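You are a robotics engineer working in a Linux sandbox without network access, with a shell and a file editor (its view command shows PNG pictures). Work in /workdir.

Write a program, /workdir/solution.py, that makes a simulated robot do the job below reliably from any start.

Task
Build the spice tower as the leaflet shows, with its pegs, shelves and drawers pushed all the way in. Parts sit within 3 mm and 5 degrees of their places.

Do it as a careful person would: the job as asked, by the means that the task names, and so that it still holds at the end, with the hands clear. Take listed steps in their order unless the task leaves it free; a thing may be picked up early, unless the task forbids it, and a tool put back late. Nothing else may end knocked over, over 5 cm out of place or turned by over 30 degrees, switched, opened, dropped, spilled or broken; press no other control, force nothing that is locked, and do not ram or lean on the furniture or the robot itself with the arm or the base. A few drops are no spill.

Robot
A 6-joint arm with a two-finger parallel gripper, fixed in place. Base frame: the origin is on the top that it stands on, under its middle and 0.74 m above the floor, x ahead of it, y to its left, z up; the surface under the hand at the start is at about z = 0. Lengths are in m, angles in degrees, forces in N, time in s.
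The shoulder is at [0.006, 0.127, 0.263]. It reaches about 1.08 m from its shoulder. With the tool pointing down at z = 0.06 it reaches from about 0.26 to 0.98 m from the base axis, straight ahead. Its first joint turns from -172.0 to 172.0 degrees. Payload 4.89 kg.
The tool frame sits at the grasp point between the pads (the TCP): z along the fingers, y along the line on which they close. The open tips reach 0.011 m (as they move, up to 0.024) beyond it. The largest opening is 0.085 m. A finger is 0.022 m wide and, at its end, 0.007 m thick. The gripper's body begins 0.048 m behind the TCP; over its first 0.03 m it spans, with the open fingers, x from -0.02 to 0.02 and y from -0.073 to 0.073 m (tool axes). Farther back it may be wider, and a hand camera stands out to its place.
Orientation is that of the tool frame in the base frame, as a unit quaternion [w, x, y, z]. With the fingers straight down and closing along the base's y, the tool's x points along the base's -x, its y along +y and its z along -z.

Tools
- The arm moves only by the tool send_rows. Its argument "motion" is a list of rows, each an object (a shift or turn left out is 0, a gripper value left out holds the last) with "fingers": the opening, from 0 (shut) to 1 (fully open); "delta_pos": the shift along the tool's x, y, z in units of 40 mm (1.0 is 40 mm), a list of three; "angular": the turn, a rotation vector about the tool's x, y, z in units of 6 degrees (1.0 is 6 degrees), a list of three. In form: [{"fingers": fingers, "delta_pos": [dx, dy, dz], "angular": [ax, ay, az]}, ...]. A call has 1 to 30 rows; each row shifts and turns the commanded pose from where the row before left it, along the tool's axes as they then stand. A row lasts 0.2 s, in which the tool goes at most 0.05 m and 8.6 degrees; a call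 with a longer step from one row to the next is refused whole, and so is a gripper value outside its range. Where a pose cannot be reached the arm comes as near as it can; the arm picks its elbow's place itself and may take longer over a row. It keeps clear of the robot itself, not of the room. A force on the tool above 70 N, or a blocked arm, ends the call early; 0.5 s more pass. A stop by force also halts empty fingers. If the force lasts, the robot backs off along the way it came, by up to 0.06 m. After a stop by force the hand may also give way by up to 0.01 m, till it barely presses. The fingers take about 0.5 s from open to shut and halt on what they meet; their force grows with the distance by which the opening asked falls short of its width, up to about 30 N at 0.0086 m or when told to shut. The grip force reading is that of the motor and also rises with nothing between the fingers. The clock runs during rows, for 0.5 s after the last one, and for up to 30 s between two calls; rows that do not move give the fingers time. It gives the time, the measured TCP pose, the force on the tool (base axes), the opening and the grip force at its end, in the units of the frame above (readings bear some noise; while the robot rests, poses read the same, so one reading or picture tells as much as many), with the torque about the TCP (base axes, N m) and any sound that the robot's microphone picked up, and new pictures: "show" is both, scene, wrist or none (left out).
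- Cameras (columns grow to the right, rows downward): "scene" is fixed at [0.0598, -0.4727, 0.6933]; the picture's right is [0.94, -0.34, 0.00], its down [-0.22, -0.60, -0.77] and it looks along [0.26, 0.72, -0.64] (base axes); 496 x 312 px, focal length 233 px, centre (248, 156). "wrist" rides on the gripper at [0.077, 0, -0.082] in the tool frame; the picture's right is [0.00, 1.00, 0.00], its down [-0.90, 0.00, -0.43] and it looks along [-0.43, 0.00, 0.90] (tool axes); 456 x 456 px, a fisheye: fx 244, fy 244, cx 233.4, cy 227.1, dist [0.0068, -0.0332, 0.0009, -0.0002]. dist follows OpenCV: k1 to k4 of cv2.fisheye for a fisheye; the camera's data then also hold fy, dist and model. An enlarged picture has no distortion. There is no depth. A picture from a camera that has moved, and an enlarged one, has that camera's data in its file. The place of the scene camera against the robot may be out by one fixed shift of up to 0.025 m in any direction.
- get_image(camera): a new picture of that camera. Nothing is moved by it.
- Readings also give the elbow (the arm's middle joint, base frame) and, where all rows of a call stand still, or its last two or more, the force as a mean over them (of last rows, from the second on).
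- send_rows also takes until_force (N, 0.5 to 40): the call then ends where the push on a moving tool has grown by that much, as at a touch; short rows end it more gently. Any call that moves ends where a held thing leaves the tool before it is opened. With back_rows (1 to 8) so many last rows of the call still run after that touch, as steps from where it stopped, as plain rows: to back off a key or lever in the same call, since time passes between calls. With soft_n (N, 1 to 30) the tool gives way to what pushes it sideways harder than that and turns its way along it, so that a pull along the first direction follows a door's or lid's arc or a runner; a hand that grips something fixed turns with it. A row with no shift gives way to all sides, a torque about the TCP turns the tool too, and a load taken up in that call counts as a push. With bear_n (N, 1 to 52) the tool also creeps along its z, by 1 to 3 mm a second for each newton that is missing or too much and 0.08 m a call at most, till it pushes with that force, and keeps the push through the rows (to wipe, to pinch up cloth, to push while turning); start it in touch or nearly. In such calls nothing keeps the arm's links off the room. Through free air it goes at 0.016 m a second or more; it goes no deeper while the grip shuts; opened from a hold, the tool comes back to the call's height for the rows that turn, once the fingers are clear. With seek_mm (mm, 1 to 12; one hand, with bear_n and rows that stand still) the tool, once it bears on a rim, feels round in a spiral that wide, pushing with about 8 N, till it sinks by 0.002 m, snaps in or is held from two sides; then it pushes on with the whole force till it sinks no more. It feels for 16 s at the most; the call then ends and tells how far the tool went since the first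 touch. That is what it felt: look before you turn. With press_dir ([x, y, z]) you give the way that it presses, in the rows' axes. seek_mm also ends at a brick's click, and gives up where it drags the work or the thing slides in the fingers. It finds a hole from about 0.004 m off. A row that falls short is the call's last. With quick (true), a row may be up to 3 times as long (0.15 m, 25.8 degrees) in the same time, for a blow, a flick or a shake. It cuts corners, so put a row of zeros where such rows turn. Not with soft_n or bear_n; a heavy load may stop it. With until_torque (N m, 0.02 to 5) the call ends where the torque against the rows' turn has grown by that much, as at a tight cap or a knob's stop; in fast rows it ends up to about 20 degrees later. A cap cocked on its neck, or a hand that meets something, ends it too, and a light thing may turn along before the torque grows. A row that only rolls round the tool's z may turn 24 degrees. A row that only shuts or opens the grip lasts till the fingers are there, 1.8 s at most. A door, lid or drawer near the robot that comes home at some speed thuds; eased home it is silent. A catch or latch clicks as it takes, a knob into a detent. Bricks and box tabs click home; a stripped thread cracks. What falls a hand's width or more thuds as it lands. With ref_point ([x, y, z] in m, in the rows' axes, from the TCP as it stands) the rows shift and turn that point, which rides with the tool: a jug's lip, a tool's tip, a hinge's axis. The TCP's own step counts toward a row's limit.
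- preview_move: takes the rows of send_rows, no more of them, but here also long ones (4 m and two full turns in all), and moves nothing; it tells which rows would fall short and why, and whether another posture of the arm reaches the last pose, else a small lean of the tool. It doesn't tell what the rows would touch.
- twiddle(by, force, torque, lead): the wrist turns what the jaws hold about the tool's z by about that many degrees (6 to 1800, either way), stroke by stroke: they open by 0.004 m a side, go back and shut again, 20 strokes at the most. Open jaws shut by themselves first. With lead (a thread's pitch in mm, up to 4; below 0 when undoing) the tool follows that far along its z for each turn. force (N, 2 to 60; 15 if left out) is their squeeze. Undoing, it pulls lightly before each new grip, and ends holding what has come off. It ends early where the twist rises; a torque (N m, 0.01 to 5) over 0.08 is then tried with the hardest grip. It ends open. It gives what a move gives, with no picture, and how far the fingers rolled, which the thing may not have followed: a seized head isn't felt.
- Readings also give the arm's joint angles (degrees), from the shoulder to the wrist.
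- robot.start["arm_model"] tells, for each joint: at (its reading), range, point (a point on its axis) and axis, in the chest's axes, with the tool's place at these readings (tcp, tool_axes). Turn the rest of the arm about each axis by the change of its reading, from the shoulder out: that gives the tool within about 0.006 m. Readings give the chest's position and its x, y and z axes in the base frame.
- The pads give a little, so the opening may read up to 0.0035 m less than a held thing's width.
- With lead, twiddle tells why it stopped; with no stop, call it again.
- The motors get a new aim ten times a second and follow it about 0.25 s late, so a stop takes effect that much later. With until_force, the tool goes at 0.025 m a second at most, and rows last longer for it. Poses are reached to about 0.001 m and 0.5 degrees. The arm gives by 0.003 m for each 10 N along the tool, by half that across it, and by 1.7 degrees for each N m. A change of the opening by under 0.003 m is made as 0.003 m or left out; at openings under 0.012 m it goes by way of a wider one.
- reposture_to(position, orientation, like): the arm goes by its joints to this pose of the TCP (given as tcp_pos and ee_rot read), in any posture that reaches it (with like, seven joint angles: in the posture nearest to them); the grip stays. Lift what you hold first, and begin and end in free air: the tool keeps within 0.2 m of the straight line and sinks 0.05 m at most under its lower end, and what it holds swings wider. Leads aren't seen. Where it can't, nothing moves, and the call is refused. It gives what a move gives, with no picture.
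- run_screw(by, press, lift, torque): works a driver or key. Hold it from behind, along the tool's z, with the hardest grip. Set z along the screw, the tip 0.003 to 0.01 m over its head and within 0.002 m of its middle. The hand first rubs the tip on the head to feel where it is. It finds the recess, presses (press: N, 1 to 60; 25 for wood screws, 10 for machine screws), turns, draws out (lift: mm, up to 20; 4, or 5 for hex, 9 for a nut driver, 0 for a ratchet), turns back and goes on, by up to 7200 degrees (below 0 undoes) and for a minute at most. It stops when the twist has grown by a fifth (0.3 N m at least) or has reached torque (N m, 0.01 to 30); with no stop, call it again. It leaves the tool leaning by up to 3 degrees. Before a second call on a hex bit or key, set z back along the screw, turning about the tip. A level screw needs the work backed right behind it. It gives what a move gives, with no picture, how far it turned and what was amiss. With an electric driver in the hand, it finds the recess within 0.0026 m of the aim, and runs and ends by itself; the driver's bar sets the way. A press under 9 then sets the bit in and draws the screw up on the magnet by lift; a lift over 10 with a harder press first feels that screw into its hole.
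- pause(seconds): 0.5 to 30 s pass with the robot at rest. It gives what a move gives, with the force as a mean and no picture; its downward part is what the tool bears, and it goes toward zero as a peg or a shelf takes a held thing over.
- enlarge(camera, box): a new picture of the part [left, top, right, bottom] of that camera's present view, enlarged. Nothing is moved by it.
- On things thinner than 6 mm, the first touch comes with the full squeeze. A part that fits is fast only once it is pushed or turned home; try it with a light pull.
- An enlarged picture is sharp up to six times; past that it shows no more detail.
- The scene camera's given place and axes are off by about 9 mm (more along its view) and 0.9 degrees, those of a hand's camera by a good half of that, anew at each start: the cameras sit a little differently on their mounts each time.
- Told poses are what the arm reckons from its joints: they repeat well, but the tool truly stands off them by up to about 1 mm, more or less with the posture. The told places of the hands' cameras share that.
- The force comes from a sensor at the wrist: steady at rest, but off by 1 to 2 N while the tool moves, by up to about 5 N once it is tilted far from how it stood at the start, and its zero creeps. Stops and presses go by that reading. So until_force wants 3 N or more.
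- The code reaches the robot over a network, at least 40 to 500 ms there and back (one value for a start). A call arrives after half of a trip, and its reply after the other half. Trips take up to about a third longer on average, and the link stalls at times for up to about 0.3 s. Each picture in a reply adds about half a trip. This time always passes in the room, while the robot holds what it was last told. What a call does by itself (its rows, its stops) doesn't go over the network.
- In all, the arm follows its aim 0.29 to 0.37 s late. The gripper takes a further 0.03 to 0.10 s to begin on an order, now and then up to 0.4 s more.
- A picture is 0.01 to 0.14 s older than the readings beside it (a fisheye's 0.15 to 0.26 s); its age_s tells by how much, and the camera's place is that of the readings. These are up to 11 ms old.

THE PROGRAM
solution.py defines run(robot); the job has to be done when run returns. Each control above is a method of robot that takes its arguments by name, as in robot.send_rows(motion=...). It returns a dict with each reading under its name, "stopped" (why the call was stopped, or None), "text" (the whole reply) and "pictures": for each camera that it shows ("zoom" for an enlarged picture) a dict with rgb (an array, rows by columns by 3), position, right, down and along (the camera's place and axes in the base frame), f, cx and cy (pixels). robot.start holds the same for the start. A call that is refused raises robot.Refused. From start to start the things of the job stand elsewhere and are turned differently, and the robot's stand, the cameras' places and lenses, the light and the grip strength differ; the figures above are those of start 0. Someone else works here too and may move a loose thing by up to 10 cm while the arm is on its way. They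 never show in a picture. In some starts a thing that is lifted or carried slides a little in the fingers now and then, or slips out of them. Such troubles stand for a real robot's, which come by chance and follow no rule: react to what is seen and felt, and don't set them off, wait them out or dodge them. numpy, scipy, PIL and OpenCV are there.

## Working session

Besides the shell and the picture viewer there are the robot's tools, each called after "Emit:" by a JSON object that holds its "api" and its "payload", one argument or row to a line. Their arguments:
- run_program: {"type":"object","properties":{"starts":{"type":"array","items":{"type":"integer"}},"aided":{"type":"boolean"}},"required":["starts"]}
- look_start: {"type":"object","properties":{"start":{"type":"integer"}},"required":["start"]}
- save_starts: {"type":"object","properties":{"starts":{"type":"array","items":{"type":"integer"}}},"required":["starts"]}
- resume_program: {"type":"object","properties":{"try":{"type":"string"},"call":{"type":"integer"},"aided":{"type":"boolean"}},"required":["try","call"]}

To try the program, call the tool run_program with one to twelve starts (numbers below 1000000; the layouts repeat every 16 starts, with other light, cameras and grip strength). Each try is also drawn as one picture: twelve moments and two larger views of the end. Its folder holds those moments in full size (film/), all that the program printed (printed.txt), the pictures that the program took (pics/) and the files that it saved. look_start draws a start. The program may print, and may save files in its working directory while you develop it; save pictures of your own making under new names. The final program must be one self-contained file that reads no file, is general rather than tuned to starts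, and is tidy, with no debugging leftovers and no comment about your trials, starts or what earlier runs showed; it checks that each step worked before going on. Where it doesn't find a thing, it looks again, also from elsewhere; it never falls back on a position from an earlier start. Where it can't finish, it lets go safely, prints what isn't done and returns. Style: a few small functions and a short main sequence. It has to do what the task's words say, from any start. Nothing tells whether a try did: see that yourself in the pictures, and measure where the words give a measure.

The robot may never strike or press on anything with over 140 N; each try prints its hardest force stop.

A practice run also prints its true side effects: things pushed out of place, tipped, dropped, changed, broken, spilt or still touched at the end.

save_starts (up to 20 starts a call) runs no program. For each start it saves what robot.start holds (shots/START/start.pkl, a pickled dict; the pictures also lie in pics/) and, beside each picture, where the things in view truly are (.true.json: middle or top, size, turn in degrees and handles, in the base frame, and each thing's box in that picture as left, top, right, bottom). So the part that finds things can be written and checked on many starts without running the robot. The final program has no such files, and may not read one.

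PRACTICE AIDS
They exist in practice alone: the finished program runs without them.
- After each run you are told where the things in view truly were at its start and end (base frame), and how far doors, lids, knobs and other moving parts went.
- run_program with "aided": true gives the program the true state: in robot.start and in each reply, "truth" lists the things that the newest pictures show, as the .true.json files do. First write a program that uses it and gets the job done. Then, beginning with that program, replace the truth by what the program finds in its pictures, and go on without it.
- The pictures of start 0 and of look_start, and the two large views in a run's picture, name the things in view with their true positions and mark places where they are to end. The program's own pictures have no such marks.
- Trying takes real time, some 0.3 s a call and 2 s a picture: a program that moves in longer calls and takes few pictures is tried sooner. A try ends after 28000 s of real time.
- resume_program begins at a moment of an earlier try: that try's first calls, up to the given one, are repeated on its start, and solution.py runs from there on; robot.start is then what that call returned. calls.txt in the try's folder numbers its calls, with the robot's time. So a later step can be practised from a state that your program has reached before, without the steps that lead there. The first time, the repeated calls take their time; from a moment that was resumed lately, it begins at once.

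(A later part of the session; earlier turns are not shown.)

```bash
cd /workdir && cat src/d_arm.py src/e_vision.py
```

```text
# ---------------------------------------------------------------- moving

SAFE_HEIGHT, ELBOW_ROOM = 300, 220    # below that height the arm stays so near to the things of the job


class Arm:
    """Moves the tool clear of the things it knows of, and keeps track of what it holds."""

    def __init__(self, robot):
        self.robot, self.reply = robot, robot.start
        self.aim = self.pose
        self.things = [Thing('stand', STAND, shift())]
        self.load = self.grip = self.hold = None    # the held thing, its grip, and its pose in the tool frame

    @property
    def pose(self):
        pose = shift(*np.multiply(self.reply['tcp_pos'], 1000))
        pose[:3, :3] = Rotation.from_quat(np.roll(self.reply['ee_rot'], -1)).as_matrix()
        return pose

    @property
    def width(self):
        return self.reply['grip_width'] * 1000

    @property
    def force(self):
        return np.array(self.reply['contact_force'])

    def known(self, *but):
        """The things that lie about in known places."""
        return [thing for thing in self.things if not thing.lost and thing not in (self.load, *but)]

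    def clearance(self, pose, width=None, ignore=None, laden=False):
        """The least gap between the robot at this tool pose and the things, safety margins taken off."""
        joints = joints_for(pose)
        if joints is None:
            return -np.inf
        hand = hand_shape(round(self.width if width is None else width))
        frames = arm_frames(joints)
        points = [apply(pose, hand.points)] + [apply(frames[k], centres) for k, centres, _ in ARM_BALLS]
        margins = [0.5 + 0.06 * (hand.high[2] - hand.points[:, 2])] + [np.full(len(c), r + 15) for _, c, r in ARM_BALLS]
        if laden and self.load:
            points.append(apply(pose @ self.hold, self.load.kind.shape.points[::3]))
            margins.append(np.zeros(len(points[-1])))
        points, margins = np.vstack(points), np.concatenate(margins)
        gap, astray = min(50, (points[:, 2] - margins).min()), points[:, 2] - margins < SAFE_HEIGHT
        solid = self.known(ignore)
        for thing in self.things:
            shape, local = thing.kind.shape, (points - thing.pose[:3, 3]) @ thing.pose[:3, :3]
            outside = local - local.clip(shape.low, shape.high)
            astray &= norm(outside @ thing.pose[:2, :3].T, axis=1) + margins > ELBOW_ROOM
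            near = norm(outside, axis=1) - margins < max(gap, 0.1)
            if thing in solid and near.any():
                gap = min(gap, (shape.distance(local[near]) - margins[near]).min())
        return min(gap, (points[astray, 2] - margins[astray] - SAFE_HEIGHT).min(initial=gap))

    def follow(self, poses, rest=2, **options):
        """Sends the poses as rows and rests for some more. False if the motion was stopped on the way."""
        poses = [*poses, *[poses[-1]] * rest]
        for rows in np.array_split(poses, -(-len(poses) // 30)):
            changes = [between(a, b).round(4) for a, b in zip([self.aim, *rows], rows)]
            self.reply = self.robot.send_rows(
                motion=[{'delta_pos': list(c[:3] / 40), 'angular': list(c[3:] / 6)} for c in changes], **options)
            self.aim = self.pose if self.reply['stopped'] else rows[-1]
            if self.load and self.width < self.grip.width - 5:
                thing = self.release()
                thing.lost = True
                raise Setback(f'the {thing.name} slipped out of the fingers')
            if self.reply['stopped']:
                return False
        return True

    def slide(self, goal, speed=100, **options):
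        """Goes straight to the goal, at the speed in mm/s."""
        change = between(self.aim, goal)
        count = int(max(norm(change[:3]) * 5 / speed, norm(change[3:]) / 5)) + 1
        return self.follow([self.aim @ step(change * (k + 1) / count) for k in range(count)], **options)

    def travel(self, goal):
        """Goes to the goal on the lowest way that is well clear of everything."""
        enough = min(self.clearance(self.aim, laden=True), self.clearance(goal, laden=True), 33) - 3
        best, best_gap = None, min(enough, 0)
        for height in (0, 100, 170, 240, 310, 380, 450, 520):
            way = joint_way([self.aim, raised(self.aim, height), raised(goal, height), goal])
            gap = min((self.clearance(pose, laden=True) for pose in way), default=-np.inf)
            if gap > best_gap:
                best, best_gap = way, gap
            if gap >= enough:
                break
        if best is None:
            raise Setback('there is no clear way for the arm')
        if not self.follow(best):
            raise Setback(f"the arm was stopped on its way: {self.reply['stopped']}")

    def fingers(self, opening):
        self.reply = self.robot.send_rows(motion=[{'fingers': min(opening / 85, 1)}])

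    def release(self):
        """Takes note that the load is no longer held, and gives it."""
        thing, self.load = self.load, None
        thing.pose = self.pose @ self.hold
        return thing


def raised(pose, height):
    """The pose lifted to the height, and drawn in towards the shoulder as far as it needs to be."""
    lifted = shift(z=max(0, height - pose[2, 3])) @ pose
    inward = unit((SHOULDER - pose[:3, 3]) * [1, 1, 0])
    options = (shift(*inward * distance) @ lifted for distance in range(0, 300, 25))
    return next((option for option in options if joints_for(option) is not None), pose)


def joint_way(poses):
    """Tool poses, a row apart, along straight lines in joint space; it starts and ends gently."""
    knots = [joints_for(pose) for pose in poses]
    if any(knot is None for knot in knots):
        return []
    joints = np.vstack([np.linspace(a, b, 2 + int(abs(b - a).max() / 6)) for a, b in zip(knots, knots[1:])])
    tools = [arm_frames(q)[3] for q in joints]
    changes = np.array([between(a, b) for a, b in zip(tools, tools[1:])])
    effort = np.r_[0, np.cumsum(np.maximum(norm(changes[:, :3], axis=1) / 42, norm(changes[:, 3:], axis=1) / 7.2))]
    paces = np.ones(int(effort[-1]) + 3)
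    paces[[0, -1]] = 0.5
    marks = np.cumsum(paces) / paces.sum() * effort[-1]
    return [arm_frames([np.interp(mark, effort, column) for column in joints.T])[3] for mark in marks]


# ---------------------------------------------------------------- seeing

BINS = 12    # edge directions that are told apart
RANDOM = np.random.default_rng(0)
TINTS = {    # middles and half widths of lightness, warmth and redness, all from the logs of the colours
    'white': ((5.35, 0.09, -0.03), (0.65, 0.11, 0.06)), 'pale': ((5.1, 0.37, -0.085), (0.7, 0.13, 0.06)),
    'brown': ((4.7, 0.53, 0.01), (0.8, 0.24, 0.075)), 'black': ((4.1, 0.22, 0.03), (0.75, 0.18, 0.12)),
    'blue': ((5.0, -0.27, -0.06), (0.9, 0.2, 0.12)), 'green': ((5.0, 0.1, -0.42), (0.9, 0.2, 0.23)),
    'yellow': ((5.1, 0.6, -0.4), (1.0, 0.24, 0.22))}
LIGHTS = [(0.62, -0.09), (1, -0.1), (1, -0.01), (1, 0.08)]    # gain and cast of the warmth: glaring, cool, plain, warm
PAINT_WEIGHT = 0.4
MOUNT_SIGMAS = np.array([4, 4, 9, 0.5, 0.5, 0.5])       # how far the camera may sit off, in its own axes
SWIVEL_SIGMAS = np.array([0.4, 0.3, 0.4, 0.5, 0.5, 0.5])  # what is left of that about the TCP once the pads are seen
ARM_SIGMAS = np.array([0.7, 0.7, 0.7, 0.12, 0.12, 0.12])


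def hues(tones):
    return tones @ np.float32([[1 / 3, 1, 1], [1 / 3, 0, -2], [1 / 3, -1, 1]])


def tinted(tones, tint):
    """How well the tones go with the tint under each of the lights, from -1 to 1."""
    middle, widths = np.float32(TINTS[tint])
    seen, lit = hues(tones), [middle * (1, gain, 1) + (0.4 * (1 - gain), cast, 0.2 * cast) for gain, cast in LIGHTS]
    return np.array([3.5 - 3 * norm((seen - np.float32(hue)) / widths, axis=-1) for hue in lit]).clip(-1, 1)


def edge_strengths(tones):
    """For each direction of the normal, how sharp a straight edge runs through each pixel (0 to 1)."""
    gx, gy = (cv2.Sobel(tones, -1, *order, scale=1 / 8) for order in ((1, 0), (0, 1)))
    v, u = np.mgrid[-4:5, -4:5]
    maps = []
    for angle in np.arange(BINS) * np.pi / BINS:
        c, s = float(np.cos(angle)), float(np.sin(angle))
        line = np.exp(-2 * (u * c + v * s) ** 2 - (v * c - u * s) ** 2 / 10)
        slope = cv2.filter2D(gx * c + gy * s, -1, line / line.sum())
        slope = np.sqrt(cv2.transform(slope * slope, np.ones((1, 3))))
        maps.append((slope - cv2.GaussianBlur(slope, (0, 0), 3)).clip(0))
    maps = np.array(maps)
    maps = (maps - 0.6 * np.roll(maps, BINS // 2, 0) - 0.3 * maps.max(0)).clip(0)
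    return maps / (maps + 0.012)


def votes(strengths, slack):
    """How much more of an edge there is within the slack of each pixel than all around."""
    disc = cv2.getStructuringElement(cv2.MORPH_ELLIPSE, (2 * slack + 1,) * 2)
    spread = (cv2.blur(cv2.dilate(strength, disc), (slack | 1,) * 2) for strength in strengths)
    return np.array([image - cv2.blur(image, (8 * slack + 9,) * 2) for image in spread])


def direction_bins(ways):
    return np.round(np.arctan2(ways[..., 0], -ways[..., 1]) * BINS / np.pi).astype(int) % BINS


def sample(image, pixels):
    pixels = (pixels - 0.5).astype(np.float32)
    return cv2.remap(image, pixels[..., 0], pixels[..., 1], cv2.INTER_LINEAR, borderMode=cv2.BORDER_REPLICATE)


@dataclass
class Camera:
    error: np.ndarray     # what takes it from its told pose to its true one, in the tool frame
    sigmas: np.ndarray    # how far it may still be off in one picture


class Picture:
    """A picture of the wrist camera, with the pose and opening of the hand that took it."""

    def __init__(self, data, camera, tool, width):
        self.focal, self.centre, self.dist = data['f'], np.array([data['cx'], data['cy']]), data.get('dist')
        told = shift(*np.multiply(data['position'], 1000))
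        told[:3, :3] = Rotation.from_matrix(np.c_[data['right'], data['down'], data['along']]).as_matrix()
        self.camera, self.tool, self.lens, self.width = camera, tool, inv(tool) @ told, width
        self.hand = [(hand_shape(round(width), False), tool)]
        self.tones = cv2.GaussianBlur(np.log(data['rgb'].astype(np.float32) + 30), (0, 0), 0.7)
        self.cache = {}

    @property
    def pose(self):
        return self.tool @ self.camera.error @ self.lens

    @property
    def eye(self):
        return self.pose[:3, 3]

    def votes(self, slack):
        if slack not in self.cache:
            self.cache[slack] = votes(self.votes(0), slack) if slack else edge_strengths(self.tones)
        return self.cache[slack]

    def colours(self, points):
        return sample(self.tones, self.pixels(points)[None])[0]

    def pixels(self, points):
        local = apply(inv(self.pose), points)
        if self.dist is None:
            return self.centre + self.focal * local[..., :2] / local[..., 2:].clip(1)
        angle = np.arctan2(norm(local[..., :2], axis=-1, keepdims=True), local[..., 2:]).clip(max=1.5)
        return self.centre + self.focal * unit(local[..., :2]) * angle * np.polyval([*self.dist[::-1], 1], angle ** 2)

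    def shows(self, points, others=()):
        """Which points are in the frame and not behind the hand or the other (shape, pose) pairs."""
        pixels = self.pixels(points)
        seen = ((pixels > 4) & (pixels < np.subtract(self.tones.shape[1::-1], 4))).all(1)
        if self.dist is not None:
            seen &= norm(pixels - self.centre, axis=1) < self.focal
        for shape, pose in (*self.hand, *others):
            seen[seen] = ~shape.hides(apply(inv(pose), points[seen]), apply(inv(pose), self.eye), 0.5)
        return seen

    def shows_of(self, shape, pose, points, others=()):
        """Which of these points of a shape, given in its own axes, can be seen."""
        seen = self.shows(apply(pose, points), others)
        seen[seen] = ~shape.hides(points[seen], apply(inv(pose), self.eye), -0.1)
        return seen


class Outline:
    """The edges of a shape that a picture should show, and how they move with its pose."""

    def __init__(self, shape, pose, picture, others):
        seen = picture.shows_of(shape, pose, shape.points, others)
        points = shape.points[seen]
        self.picture, self.pixels = picture, picture.pixels(apply(pose, points))
        self.rates = np.stack([(picture.pixels(apply(pose @ step(change), points)) - self.pixels) * 100
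                               for change in np.eye(6) / 100], axis=-1)
        ways = np.einsum('nij,nj->ni', self.rates[..., :3], shape.ways[seen])
        self.scale = picture.focal / norm(apply(pose, shape.middle) - picture.eye)
        self.weights = (norm(ways, axis=1) / self.scale).clip(max=1)
        self.normals, self.bins = unit(ways)[:, ::-1] * [-1, 1], direction_bins(ways)
        self.across = np.einsum('ni,nij->nj', self.normals, self.rates)

    def support(self, changes, slack, most=250):
        """How well the picture bears out the edges after each of the pose changes (about 0 to 0.8)."""
        some = slice(None, None, 1 + len(self.pixels) // most)
        maps = self.picture.votes(slack)
        u, v = (self.pixels[some, :, None] + self.rates[some] @ np.transpose(changes)).transpose(1, 0, 2)
        found = maps[self.bins[some, None], v.clip(0, maps.shape[1] - 1).astype(int), u.clip(0, maps.shape[2] - 1).astype(int)]
        return self.weights[some] @ found / (self.weights[some].sum() + 3)

    def offsets(self, reach):
        """How far from each edge point the picture has an edge, and how trusty that is."""
        steps = np.arange(-reach - 2, reach + 3)
        line = self.pixels[:, None] + steps[:, None] * self.normals[:, None]
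        along = self.normals[:, None, ::-1] * [1, -1]
        profile = np.mean([sample(self.picture.tones, line + side * along) for side in (-2, 0, 2)], axis=0)
        slope = norm(profile[:, 2:] - profile[:, :-2], axis=-1) / 2
        before, here, after = slope[:, :-2], slope[:, 1:-1], slope[:, 2:]
        merit = (here >= np.maximum(before, after)) * here / (here + 0.08) * np.exp(-(steps[2:-2] / reach) ** 2)
        best = np.arange(len(merit)), merit.argmax(1)
        fine = (before - after)[best] / (2 * (before - 2 * here + after)[best].clip(max=-1e-6))
        return steps[2:-2][best[1]] + fine.clip(-0.5, 0.5), (merit[best] > 0) * here[best] ** 2 / (here[best] ** 2 + 0.04 ** 2)


def doubt_about(frame, *sigmas):
    """The covariance of a pose that is unsure by the six sigmas along and about a frame's axes."""
    ways = np.kron(np.eye(2), frame[:3, :3])
    ways[:3, 3:] = np.radians(np.cross(frame[:3, 3], frame[:3, :3].T).T)
    return ways @ np.diag(np.square(sigmas)) @ ways.T


@dataclass
class Match:
    pose: np.ndarray
    doubt: np.ndarray    # the covariance of a change of the pose, in its own axes
    support: float = 0
    seen: float = 0      # the share of all its edges that was in view


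def best_guess(outline, start, doubt):
    """The likeliest change of pose, by trying many at random around the best ones so far."""
    pool, spread, weight = np.array([start]), doubt, inv(doubt)
    for _ in range(4):
        scatter = np.sqrt(np.einsum('ni,ij,nj->n', outline.across, spread, outline.across).mean())
        changes = np.vstack([pool, pool[RANDOM.integers(len(pool), size=1500)]
                             + RANDOM.multivariate_normal(np.zeros(6), spread, 1500, method='eigh')])
        merits = outline.support(changes - start, 2 ** int(np.log2(scatter / 2.5).clip(0, 3)))
        pool = changes[np.argsort(0.004 * ((changes @ weight) * changes).sum(1) - merits)[:40]]
        spread = spread * 0.2
    return pool[0]


def fit(shape, guess, doubt, picture, others=()):
    """Fits the shape's edges to the picture, starting from a guess with that covariance."""
    change, known = np.zeros(6), inv(doubt)
    for reach in (0, 4, 3, 2):
        outline = Outline(shape, guess @ step(change), picture, others)
        if len(outline.pixels) < 12:
            return Match(guess, doubt)
        if not reach:
            change = best_guess(outline, change, doubt)
            continue
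        (offsets, trust), move = outline.offsets(reach), np.zeros(6)
        noise = 1 + outline.scale
        for _ in range(4):
            weights = trust * outline.weights / (1 + (3 * (offsets - outline.across @ move) / reach) ** 2) / noise ** 2
            known = inv(doubt) + outline.across.T * weights @ outline.across
            move = np.linalg.solve(known, outline.across.T @ (weights * offsets) - inv(doubt) @ change)
        change = change + move
    support = outline.support([move], 1 + (outline.scale > 2.5), most=2000)[0]
    return Match(guess @ step(change), inv(known), support, len(outline.pixels) / len(shape.points))


def paint_support(kind, pose, picture, others=()):
    """How well the colours go with the thing at this pose, from -1 to 1."""
    means = []
    for tint, points in kind.paint.items():
        seen = picture.shows_of(kind.shape, pose, points, others)
        means.append(tinted(picture.colours(apply(pose, points)), tint) @ seen / (seen.sum() + 0.5))
    return np.min(means, axis=0).max()


def overhead(pictures, corner, cells, cell, height, tints, others):
    """Edge votes, and the fit of each tint, on a level grid, as means over the pictures that show a cell."""
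    v, u = np.mgrid[:cells, :cells]
    points = np.dstack([corner[0] + u * cell, corner[1] + v * cell, np.full(u.shape, height)])
    total, count, coarse = 0, 0, points[2::5, 2::5]
    for picture in pictures:
        shown = cv2.resize(np.float32(picture.shows(coarse.reshape(-1, 3), others).reshape(coarse.shape[:2])), u.shape)
        blur = 0.4 * cell * picture.focal / norm(points[cells // 2, cells // 2] - picture.eye)
        tones = sample(cv2.GaussianBlur(picture.tones, (0, 0), blur), picture.pixels(points))
        total += shown * np.vstack([votes(edge_strengths(tones), 1), *[tinted(tones, tint) for tint in tints]])
        count += shown
    return np.split(np.int16(200 * total / count.clip(1)), BINS + len(LIGHTS) * np.arange(len(tints)))


def scan(kind, lie, pictures, centre, reach, others):
    """Scores and poses near the centre at which a thing, lying so, best explains what is seen from above."""
    shape, up = kind.shape, lie[2, :3]
    cell = min(shape.radius / 20, 2.5 if shape.radius < 150 else 6)
    cells, rim, corner = int(2 * reach / cell), int(1.15 * shape.radius / cell) + 2, np.array(centre[:2]) - reach

    def uppermost(points):
        return ~shape.hides(points + 0.5 * up, 1e5 * up, 0.1)

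    edges = np.flatnonzero((abs(shape.ways @ up) < 0.3) & uppermost(shape.points))
    edges = edges[::1 + len(edges) // 120]
    groups = [apply(lie, shape.points[edges])] + [apply(lie, points[uppermost(points)]) for points in kind.paint.values()]
    top = groups[0][:, 2].max()

    @lru_cache(maxsize=None)
    def maps(level):
        return overhead(pictures, corner - rim * cell, cells + 2 * rim, cell, top - 3 * cell * level, kind.paint, others)

    def mean(group, yaw, layers):
        total = 0
        for (u, v, z), layer in zip(apply(turn(z=yaw), groups[group]) / cell, layers):
            u, v = round(u) + rim, round(v) + rim
            total += maps(round((top / cell - z) / 3))[group][layer, v:v + cells, u:u + cells]
        return total / np.float32(200 * len(groups[group]))

    scores = np.zeros((72, cells, cells), np.float32)
    for k in range(72):
        paints = [mean(group, 5 * k, itertools.repeat(slice(None))) for group in range(1, len(groups))]
        scores[k] = mean(0, 5 * k, direction_bins(shape.ways[edges] @ (turn(z=5 * k) @ lie)[:3, :3].T))
        scores[k] += PAINT_WEIGHT * np.min(paints, axis=0).max(0)
    for _ in range(16):
        k, v, u = np.unravel_index(scores.argmax(), scores.shape)
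        yield scores[k, v, u], shift(*corner + cell * np.array([u, v])) @ turn(z=5 * k) @ lie
        scores[np.arange(k - 5, k + 6) % 72, max(v - 8, 0):v + 9, max(u - 8, 0):u + 9] = -1


def lying(shape, turns, height):
    """The pose of a shape that is turned so and rests at that height, its middle over the origin."""
    pose = turn(*turns)
    return shift(*-apply(pose, shape.middle)[:2], height - apply(pose, shape.corners)[:, 2].min()) @ pose


def scenery(things):
    """The (shape, pose) pairs of those things that may stand in the way of a look."""
    return [(thing.kind.shape, thing.pose) for thing in things if thing.kind not in BOARDS.values()]


def doubt_at_rest(shape, pose, *sigmas):
    """The covariance of a pose that is unsure along and about the base frame's axes through the shape's middle."""
    return doubt_about(inv(pose) @ shift(*apply(pose, shape.middle)), *sigmas)


def rate(kind, guess, doubt, pictures, others):
    """Fits a thing to one picture after the other. Gives how well they bear it out, and its pose."""
    match, ratings, shares = Match(guess, doubt), [], []
    for picture in pictures:
        near = doubt_about(inv(match.pose) @ picture.tool, *picture.camera.sigmas)
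        match = fit(kind.shape, match.pose, match.doubt + near, picture, others)
        ratings.append(match.support + PAINT_WEIGHT * paint_support(kind, match.pose, picture, others))
        shares.append(match.seen)
    return np.dot(ratings, shares) / (sum(shares) + 0.03), match.pose


def recognise(kind, pictures, centre, reach, things):
    """Ratings and poses, the best first, of what looks like this kind and is none of the known things."""
    shape, small = kind.shape, kind.shape.radius < 150
    others = scenery(things)
    tall = [other for other in others if other[0].radius > 150]
    rivals = others if small else [(thing.kind.shape, thing.pose) for thing in things]
    guesses = [guess for turns in kind.lies for height in kind.heights
               for guess in scan(kind, lying(shape, turns, height), pictures, centre, reach, tall)
               if not any(encloses(*rival, apply(guess[1], shape.middle)) for rival in rivals)]
    guesses.sort(key=lambda guess: -guess[0])
    sigmas = (4, 4, 5, 5, 5, 4) if small else (6, 6, 1, 0.2, 0.2, 3)
    matches = [rate(kind, pose, doubt_at_rest(shape, pose, *sigmas), pictures, others)
               for score, pose in guesses[:8] if score > 0.6 * guesses[0][0]]
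    return sorted(matches, key=lambda match: -match[0])


def encloses(shape, pose, point):
    local = apply(inv(pose), point)
    return ((local > shape.low - 2) & (local < shape.high + 2)).all()


def calibrate_on_pads(camera, pictures):
    """Finds where the camera sits from the finger pads in its pictures."""
    for picture, share in zip(map(copy, pictures), (1, 0.4, 0.2)):
        picture.hand = []
        match = fit(pad_shape(picture.width), picture.tool, doubt_about(picture.lens, *share * MOUNT_SIGMAS), picture)
        camera.error = inv(match.pose) @ picture.tool @ camera.error


def calibrate_on_base(camera, pictures, base):
    """Finds how the camera is turned from pictures of the base. Gives the base's pose and the worst misfit."""
    start, base_sigmas = camera.error, np.array([6, 6, 1, 0.1, 0.1, 3])
    for share in (1, 0.5, 0.25):
        views, flat = [], levelled(base)
        for picture in pictures:
            doubt = doubt_about(inv(flat) @ picture.tool, *ARM_SIGMAS + share * SWIVEL_SIGMAS) + np.diag((share * base_sigmas) ** 2)
            match = fit(BASE.shape, flat, doubt, picture)
            weight = np.linalg.cholesky(inv(match.doubt + doubt_about(inv(flat) @ picture.tool, *0.6 * ARM_SIGMAS))).T
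            views.append((picture.tool, inv(picture.tool @ camera.error) @ match.pose, weight))

        def misfits(x):
            return np.concatenate([weight @ between(tool @ step(x[:6]) @ start @ seen, flat @ step(x[6:]))
                                   for tool, seen, weight in views] + [x / np.r_[SWIVEL_SIGMAS, base_sigmas]])

        result = least_squares(misfits, np.zeros(12), loss='soft_l1')
        camera.error, base = step(result.x[:6]) @ start, flat @ step(result.x[6:])
    camera.sigmas = ARM_SIGMAS
    return base, abs(result.fun).max()
```

```bash
cd /workdir && cat src/f_eyes.py src/g_plan.py
```

```text
# ---------------------------------------------------------------- looking

ALL_ROUND = range(0, 360, 20)
SURE, STILL_THERE = 0.5, 0.2    # the rating of a thing that is found, and the support for one where it was thought to be


class Eyes:
    """Takes the wrist camera to things, finds them and measures them."""

    def __init__(self, arm):
        self.arm, self.camera = arm, Camera(shift(), SWIVEL_SIGMAS)
        self.first = Picture(arm.reply['pictures']['wrist'], self.camera, arm.pose, arm.width)

    def picture(self, points=None):
        """The whole view, or the part of it that has these points, enlarged."""
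        arm, size = self.arm, len(self.first.tones)
        if points is None:
            data = arm.robot.get_image(camera='wrist')['pictures']['wrist']
        else:
            pixels = self.first.pixels(apply(self.first.tool @ inv(arm.pose), points)).clip(0, size)
            half = np.clip(np.ptp(pixels, axis=0).max() / 2 + 10, size / 12, 160)
            middle = ((pixels.min(0) + pixels.max(0)) / 2).clip(half, size - half)
            data = arm.robot.enlarge(camera='wrist', box=[int(v) for v in np.r_[middle - half, middle + half]])['pictures']['zoom']
        return Picture(data, self.camera, arm.pose, arm.width)

    def in_the_way(self, *but):
        held = [(self.arm.load.kind.shape, self.arm.pose @ self.arm.hold)] if self.arm.load not in (None, *but) else []
        return scenery(self.arm.known(*but)) + held

    def go_to_see(self, target, distance, slants, yaws, earlier):
        """Takes the camera to the nearest free place with a new view of the target. False if there is none."""
        arm, now = self.arm, joints_for(self.arm.aim)
        options = []
        for (rank, slant), yaw in itertools.product(enumerate(slants), yaws):
            lens = shift(*target) @ turn(z=yaw) @ turn(y=-slant) @ DOWN @ shift(z=-distance) @ turn(y=-12)
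            joints = joints_for(lens @ inv(LENS))
            fresh = all(unit(lens[:3, 3] - target) @ unit(picture.eye - target) < 0.86 for picture in earlier)
            if joints is not None and fresh:
                options.append((abs(joints - (joints if now is None else now)).max() + 70 * rank, lens))
        for _, lens in sorted(options, key=lambda option: option[0]):
            hidden = any(shape.hides(apply(inv(pose), [target]), apply(inv(pose), lens[:3, 3]), 3)[0]
                         for shape, pose in scenery(arm.known()) if not encloses(shape, pose, target))
            if not hidden and arm.clearance(lens @ inv(LENS), laden=True) > 15:
                arm.travel(lens @ inv(LENS))
                return True
        return False

    def views(self, target, radius, distance, count=2, slants=(25, 12, 40, 55), yaws=ALL_ROUND):
        """Pictures of all within the radius of the target, from different sides."""
        pictures = []
        while len(pictures) < count and any(self.go_to_see(target, distance + more, slants, yaws, pictures) for more in (0, 80, 160)):
            across = np.array([self.arm.pose[:3, 1], np.cross(self.arm.pose[:3, 1], unit(target - apply(self.arm.pose, LENS[:3, 3])))])
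            pictures.append(self.picture(target + radius * np.vstack([across, -across])))
        return pictures

    def wide_views(self, spot):
        return self.views(spot * [1, 1, 0], 270, 400, slants=(12, 25, 40))

    def leads(self, thing, spot, pictures):
        """The three likeliest places for the thing in wide views of the spot."""
        places = []
        for _, pose in recognise(thing.kind, pictures, spot, 240, self.arm.known()) if pictures else []:
            middle = apply(pose, thing.kind.shape.middle)
            if all(norm(middle - place) > 25 for place in places):
                places.append(middle)
        return places[:3]

    def spot(self, thing, place):
        """Looks for a lost thing from close by. True if it lies about this place."""
        radius = thing.kind.shape.radius
        pictures = self.views(place, radius + 45, radius + 170)
        matches = recognise(thing.kind, pictures, place, 45, self.arm.known()) if pictures else []
        if matches and matches[0][0] > SURE:
            thing.pose, thing.lost = matches[0][1], False
        return not thing.lost

    def find(self, thing):
        """Measures the thing where it was last; if it is gone, searches around there and then all over the work."""
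        last = thing.middle.clip(max=(np.inf, np.inf, thing.kind.shape.radius / 2))
        thing.lost = True
        if self.spot(thing, last):
            return
        for spot in [last] + [other.middle for other in self.arm.things if other.kind in (BASE, *BOARDS.values())]:
            if any(self.spot(thing, place) for place in self.leads(thing, spot, self.wide_views(spot))):
                return
        raise Setback(f'the {thing.name} is nowhere to be seen')

    def find_front(self, base):
        """Turns the base's frame so that the label is at its front."""
        faces, reds = [base.pose, base.pose @ turn(z=180)], []
        for face in faces:
            yaws = heading(face) + 90 + np.array([0, -25, 25])
            pictures = self.views(apply(face, [0, -57, 13]), 70, 230, 1, (55, 42, 30), yaws)
            middle, ends = ([hues(picture.colours(apply(face, box(xs, (-58,), (8, 13, 18)))))[:, 2].mean() for picture in pictures]
                            for xs in (tuple(range(-22, 23, 4)), (-50, -42, -34, 34, 42, 50)))
            reds.append(middle[0] - ends[0] if pictures else -0.06)
        if abs(reds[0] - reds[1]) < 0.03:
            raise Setback('the label of the base cannot be made out')
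        base.pose = levelled(faces[np.argmin(reds)])

    def confirm(self, thing):
        """Checks from where the hand stands that the thing has not been moved, and measures it anew."""
        shape = thing.kind.shape
        picture = self.picture(apply(thing.pose, shape.corners))
        doubt = doubt_at_rest(shape, thing.pose, 1.5, 1.5, 0.7, 0.7, 0.7, 1.5)
        match = fit(shape, thing.pose, doubt, picture, self.in_the_way(thing))
        if match.support < STILL_THERE:
            thing.lost = True
            raise Setback(f'the {thing.name} is not where it was')
        thing.pose = match.pose

    def measure_hold(self):
        """Measures how the load sits in the fingers; it may have slid or swivelled. False if it cannot be made out."""
        arm, shape = self.arm, self.arm.load.kind.shape
        picture = self.picture(apply(arm.pose @ arm.hold, shape.corners))
        pads = inv(arm.hold) @ shift(z=fingertips(arm.width) - 8)
        matches = [fit(shape, arm.pose @ arm.hold, doubt_about(pads, *sigmas), picture)
                   for sigmas in ((1, 0.5, 1, 0.5, 1.5, 1), (4, 0.5, 4, 1, 8, 3))]
        match = matches[int(matches[1].support > matches[0].support + 0.04)]
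        if match.support > STILL_THERE:
            arm.hold = inv(arm.pose) @ match.pose
        return match.support > STILL_THERE

    def measure_tower(self, tower, picture=None):
        """Measures where the tower stands, as seen from where the hand is now."""
        count, guess = min(len(tower.parts), 3), levelled(tower.base.pose)
        picture = picture or self.picture(apply(guess, carcass(count).corners))
        others = self.in_the_way(tower.base, *list(tower.parts)[:count])
        matches = [fit(carcass(count), guess, np.diag(np.square([spread, spread, 0.3, 0.1, 0.1, spread / 2]))
                       + doubt_about(inv(guess) @ picture.tool, *ARM_SIGMAS), picture, others) for spread in (1, 8)]
        match = matches[int(matches[1].support > matches[0].support + 0.04)]
        if match.support < STILL_THERE and match.seen > 0.05:
            tower.base.lost = True
            raise Setback('the tower is not where it was')
        tower.stand_at(match.pose)

    def inspect(self, tower, thing):
        """Measures how a part sits in the tower."""
        kind, ratings = thing.kind, []
        front = ((55, 45, 65), heading(tower.base.pose) + 90 + np.array([0, -20, 20, -40, 40]))
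        target = apply(thing.pose, np.add(kind.push_at, (0, 1, 0))) if kind.pushed else thing.middle
        for picture in self.views(target, 110, 270, 2, *front if kind.pushed else ()):
            self.measure_tower(tower, picture)
            doubt = np.diag(np.square([*0.7 + 4 * abs(unit(np.array(kind.entry, float))), 1, 1, 1]))
            match = fit(kind.shape, thing.pose, doubt, picture, self.in_the_way(thing))
            thing.pose = match.pose
            tower.add(thing)
            ratings.append(match.support)
        if ratings and max(ratings) < STILL_THERE:
            del tower.parts[thing]
            thing.lost = True
            raise Setback(f'the {thing.name} is not in its place')
# ---------------------------------------------------------------- choosing grips and places

PUSH_OPENING = 26


def room(arm, thing, stations):
    """The least clearance over tool poses and openings; it gives up at the first that has none."""
    gap = np.inf
    for pose, width in stations:
        gap = min(gap, arm.clearance(pose, width, ignore=thing))
        if gap <= 0:
            break
    return gap


def room_to_take(arm, thing, pose, grip):
    """The clearance for taking the thing up, or laying it down, at this pose."""
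    tool = pose @ grip.pose
    return room(arm, thing, [(tool, grip.width), (shift(z=25) @ tool, grip.width)]
                + [(tool @ shift(z=-back), grip.opening) for back in (0, 30, 60)])


def short_of(kind, seat, left):
    """The pose of a part that has so far left to go to its seat."""
    return seat @ shift(*-left * unit(np.array(kind.entry, float)))


def room_to_fit(arm, thing, seat, grip):
    """The clearance for putting the thing into its seat, and how much is then left to push."""
    kind, length = thing.kind, norm(thing.kind.entry)
    for left in np.linspace(0.4, 1, 4) * kind.pushed if kind.pushed else [0]:
        tool = short_of(kind, seat, left) @ grip.pose
        gap = room(arm, thing, [(tool @ shift(z=-back), grip.opening) for back in (0, 30, 60)]
                   + [(short_of(kind, seat, far) @ grip.pose, grip.width) for far in (left, length, length + 40)])
        if gap > 0:
            break
    return gap, left


def pushing_pose(arm, thing, seat):
    """A tool pose whose fingertips' leading corners touch the front of the part in its seat, if one has room."""
    for lean, flip in ((-38, 0), (-50, 0), (-62, 180)):
        corner = shift(11 if flip == 0 else -11, 0, -fingertips(PUSH_OPENING))
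        tool = seat @ shift(*thing.kind.push_at) @ ALONG_X @ turn(y=lean) @ turn(z=flip) @ DOWN @ corner
        if room(arm, thing, [(shift(*-back * seat[:3, 1]) @ tool, PUSH_OPENING) for back in (4, 70)]) > 0:
            return tool


def free_space(arm, thing, pose):
    """How far the thing, at this pose, is from all others."""
    points = apply(pose, thing.kind.shape.points)
    return min(other.kind.shape.distance(apply(inv(other.pose), points)).min() for other in arm.known(thing))


def fitting_grips(arm, thing, seat):
    return [grip for grip in thing.kind.grips if grip.final and room_to_fit(arm, thing, seat, grip)[0] > 0]


def taking_grips(arm, thing, pose, candidates):
    return (grip for grip in candidates if room_to_take(arm, thing, pose, grip) > 0)


def choose_part(arm, loose, seat):
    """Which of these like parts to take for the seat, the grips that fit there, and one that takes it as it lies."""
    fitting = fitting_grips(arm, loose[0], seat)
    for thing in loose:
        for grip in taking_grips(arm, thing, thing.pose, fitting):
            return thing, fitting, grip
    return loose[0], fitting, None


def spare_places(arm, thing):
    """Poses on the boards' open halves where the thing could be laid down."""
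    boards = [board for board in arm.things if board.name in BOARDS]
    for board, x, yaw in itertools.product(boards, (55, 0, -55), range(0, 360, 30)):
        spot = board.pose @ shift(x, -55, 8) @ turn(z=yaw)
        if free_space(arm, thing, shift(z=12) @ spot @ thing.kind.rests[0]) > 10:
            yield spot


def regrip_plan(arm, loose, fitting):
    """A part, a grip and a pose to lay it down in, from which it can be taken for fitting."""
    for thing in loose:
        takers = list(taking_grips(arm, thing, thing.pose, thing.kind.grips))
        for final, spot in itertools.product(fitting, spare_places(arm, thing)) if takers else []:
            if room_to_take(arm, thing, spot @ thing.kind.rests[0], final) > 0:
                for rest in thing.kind.rests:
                    for grip in taking_grips(arm, thing, spot @ rest, takers):
                        return thing, grip, spot @ rest
    raise Setback(f'there is no way to take the {loose[0].name}')


def rehearse(arm, site):
    """How many parts have to be laid anew to build the tower at this site; infinite if the arm cannot do it."""
    stage = copy(arm)
    stage.things = [replace(thing, pose=site if thing.kind is BASE else thing.pose) for thing in arm.things]
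    left, regrips = list(stage.things), 0
    for name, kind, place in PLAN:
        thing, fitting, grip = choose_part(stage, [thing for thing in left if thing.name == name], site @ place)
        if not fitting or (kind is SIDE and not grip) or (kind.pushed and pushing_pose(stage, thing, site @ place) is None):
            return np.inf
        left.remove(thing)
        thing.pose, regrips = site @ place, regrips + (grip is None)
    return regrips


def workable(arm, site, slack):
    """Whether the tower can be built at this site, even if it stands a little off."""
    return all(rehearse(arm, site @ step(np.multiply(slack, (x, y, 0, 0, 0, z)))) < np.inf
               for x, y, z in ((0, 0, 0), (2, 2, 1), (-2, 2, -1), (2, -2, -1), (-2, -2, 1)))


def choose_site(arm, base):
    """A grip for the base and a site between the boards at which the tower can be built."""
    first, second = (thing.pose[:3, 3] for thing in arm.things if thing.name in BOARDS)
    gap = shift(*(first + second)[:2] / 2) @ turn(z=np.degrees(np.arctan2(*(second - first)[1::-1])))
    for yaw, x, y in sorted(itertools.product(range(-180, 180, 20), (0, -30, 30), (-20, 20, -60, 60)),
                            key=lambda site: abs(site[0]) + abs(site[1]) + abs(site[2]) / 2):
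        site = gap @ shift(x, y) @ turn(z=yaw - 90)
        if free_space(arm, base, site) > 15 and workable(arm, site, 5):
            for grip in taking_grips(arm, base, site, taking_grips(arm, base, base.pose, BASE.grips)):
                return grip, site
    raise Setback('there is no site at which the arm can build the tower')


def hinders(arm, leaflet, pose):
    """Whether the leaflet, at this pose, is in the way of the arm's shoulder while the hand is over the boards."""
    stage = copy(arm)
    stage.things = [replace(leaflet, pose=pose)]
    spots = [apply(thing.pose, spot) for thing in arm.things if thing.name in BOARDS for spot in box(70, 100, (400,))]
    tools = [shift(*spot) @ turn(z=np.degrees(np.arctan2(spot[1], spot[0]))) @ DOWN for spot in spots]
    stage.things += [replace(thing, lost=True) for thing in arm.things]
    return any(stage.clearance(tool) < 0 for tool in tools if arm.clearance(tool, ignore=leaflet) > 0)
```

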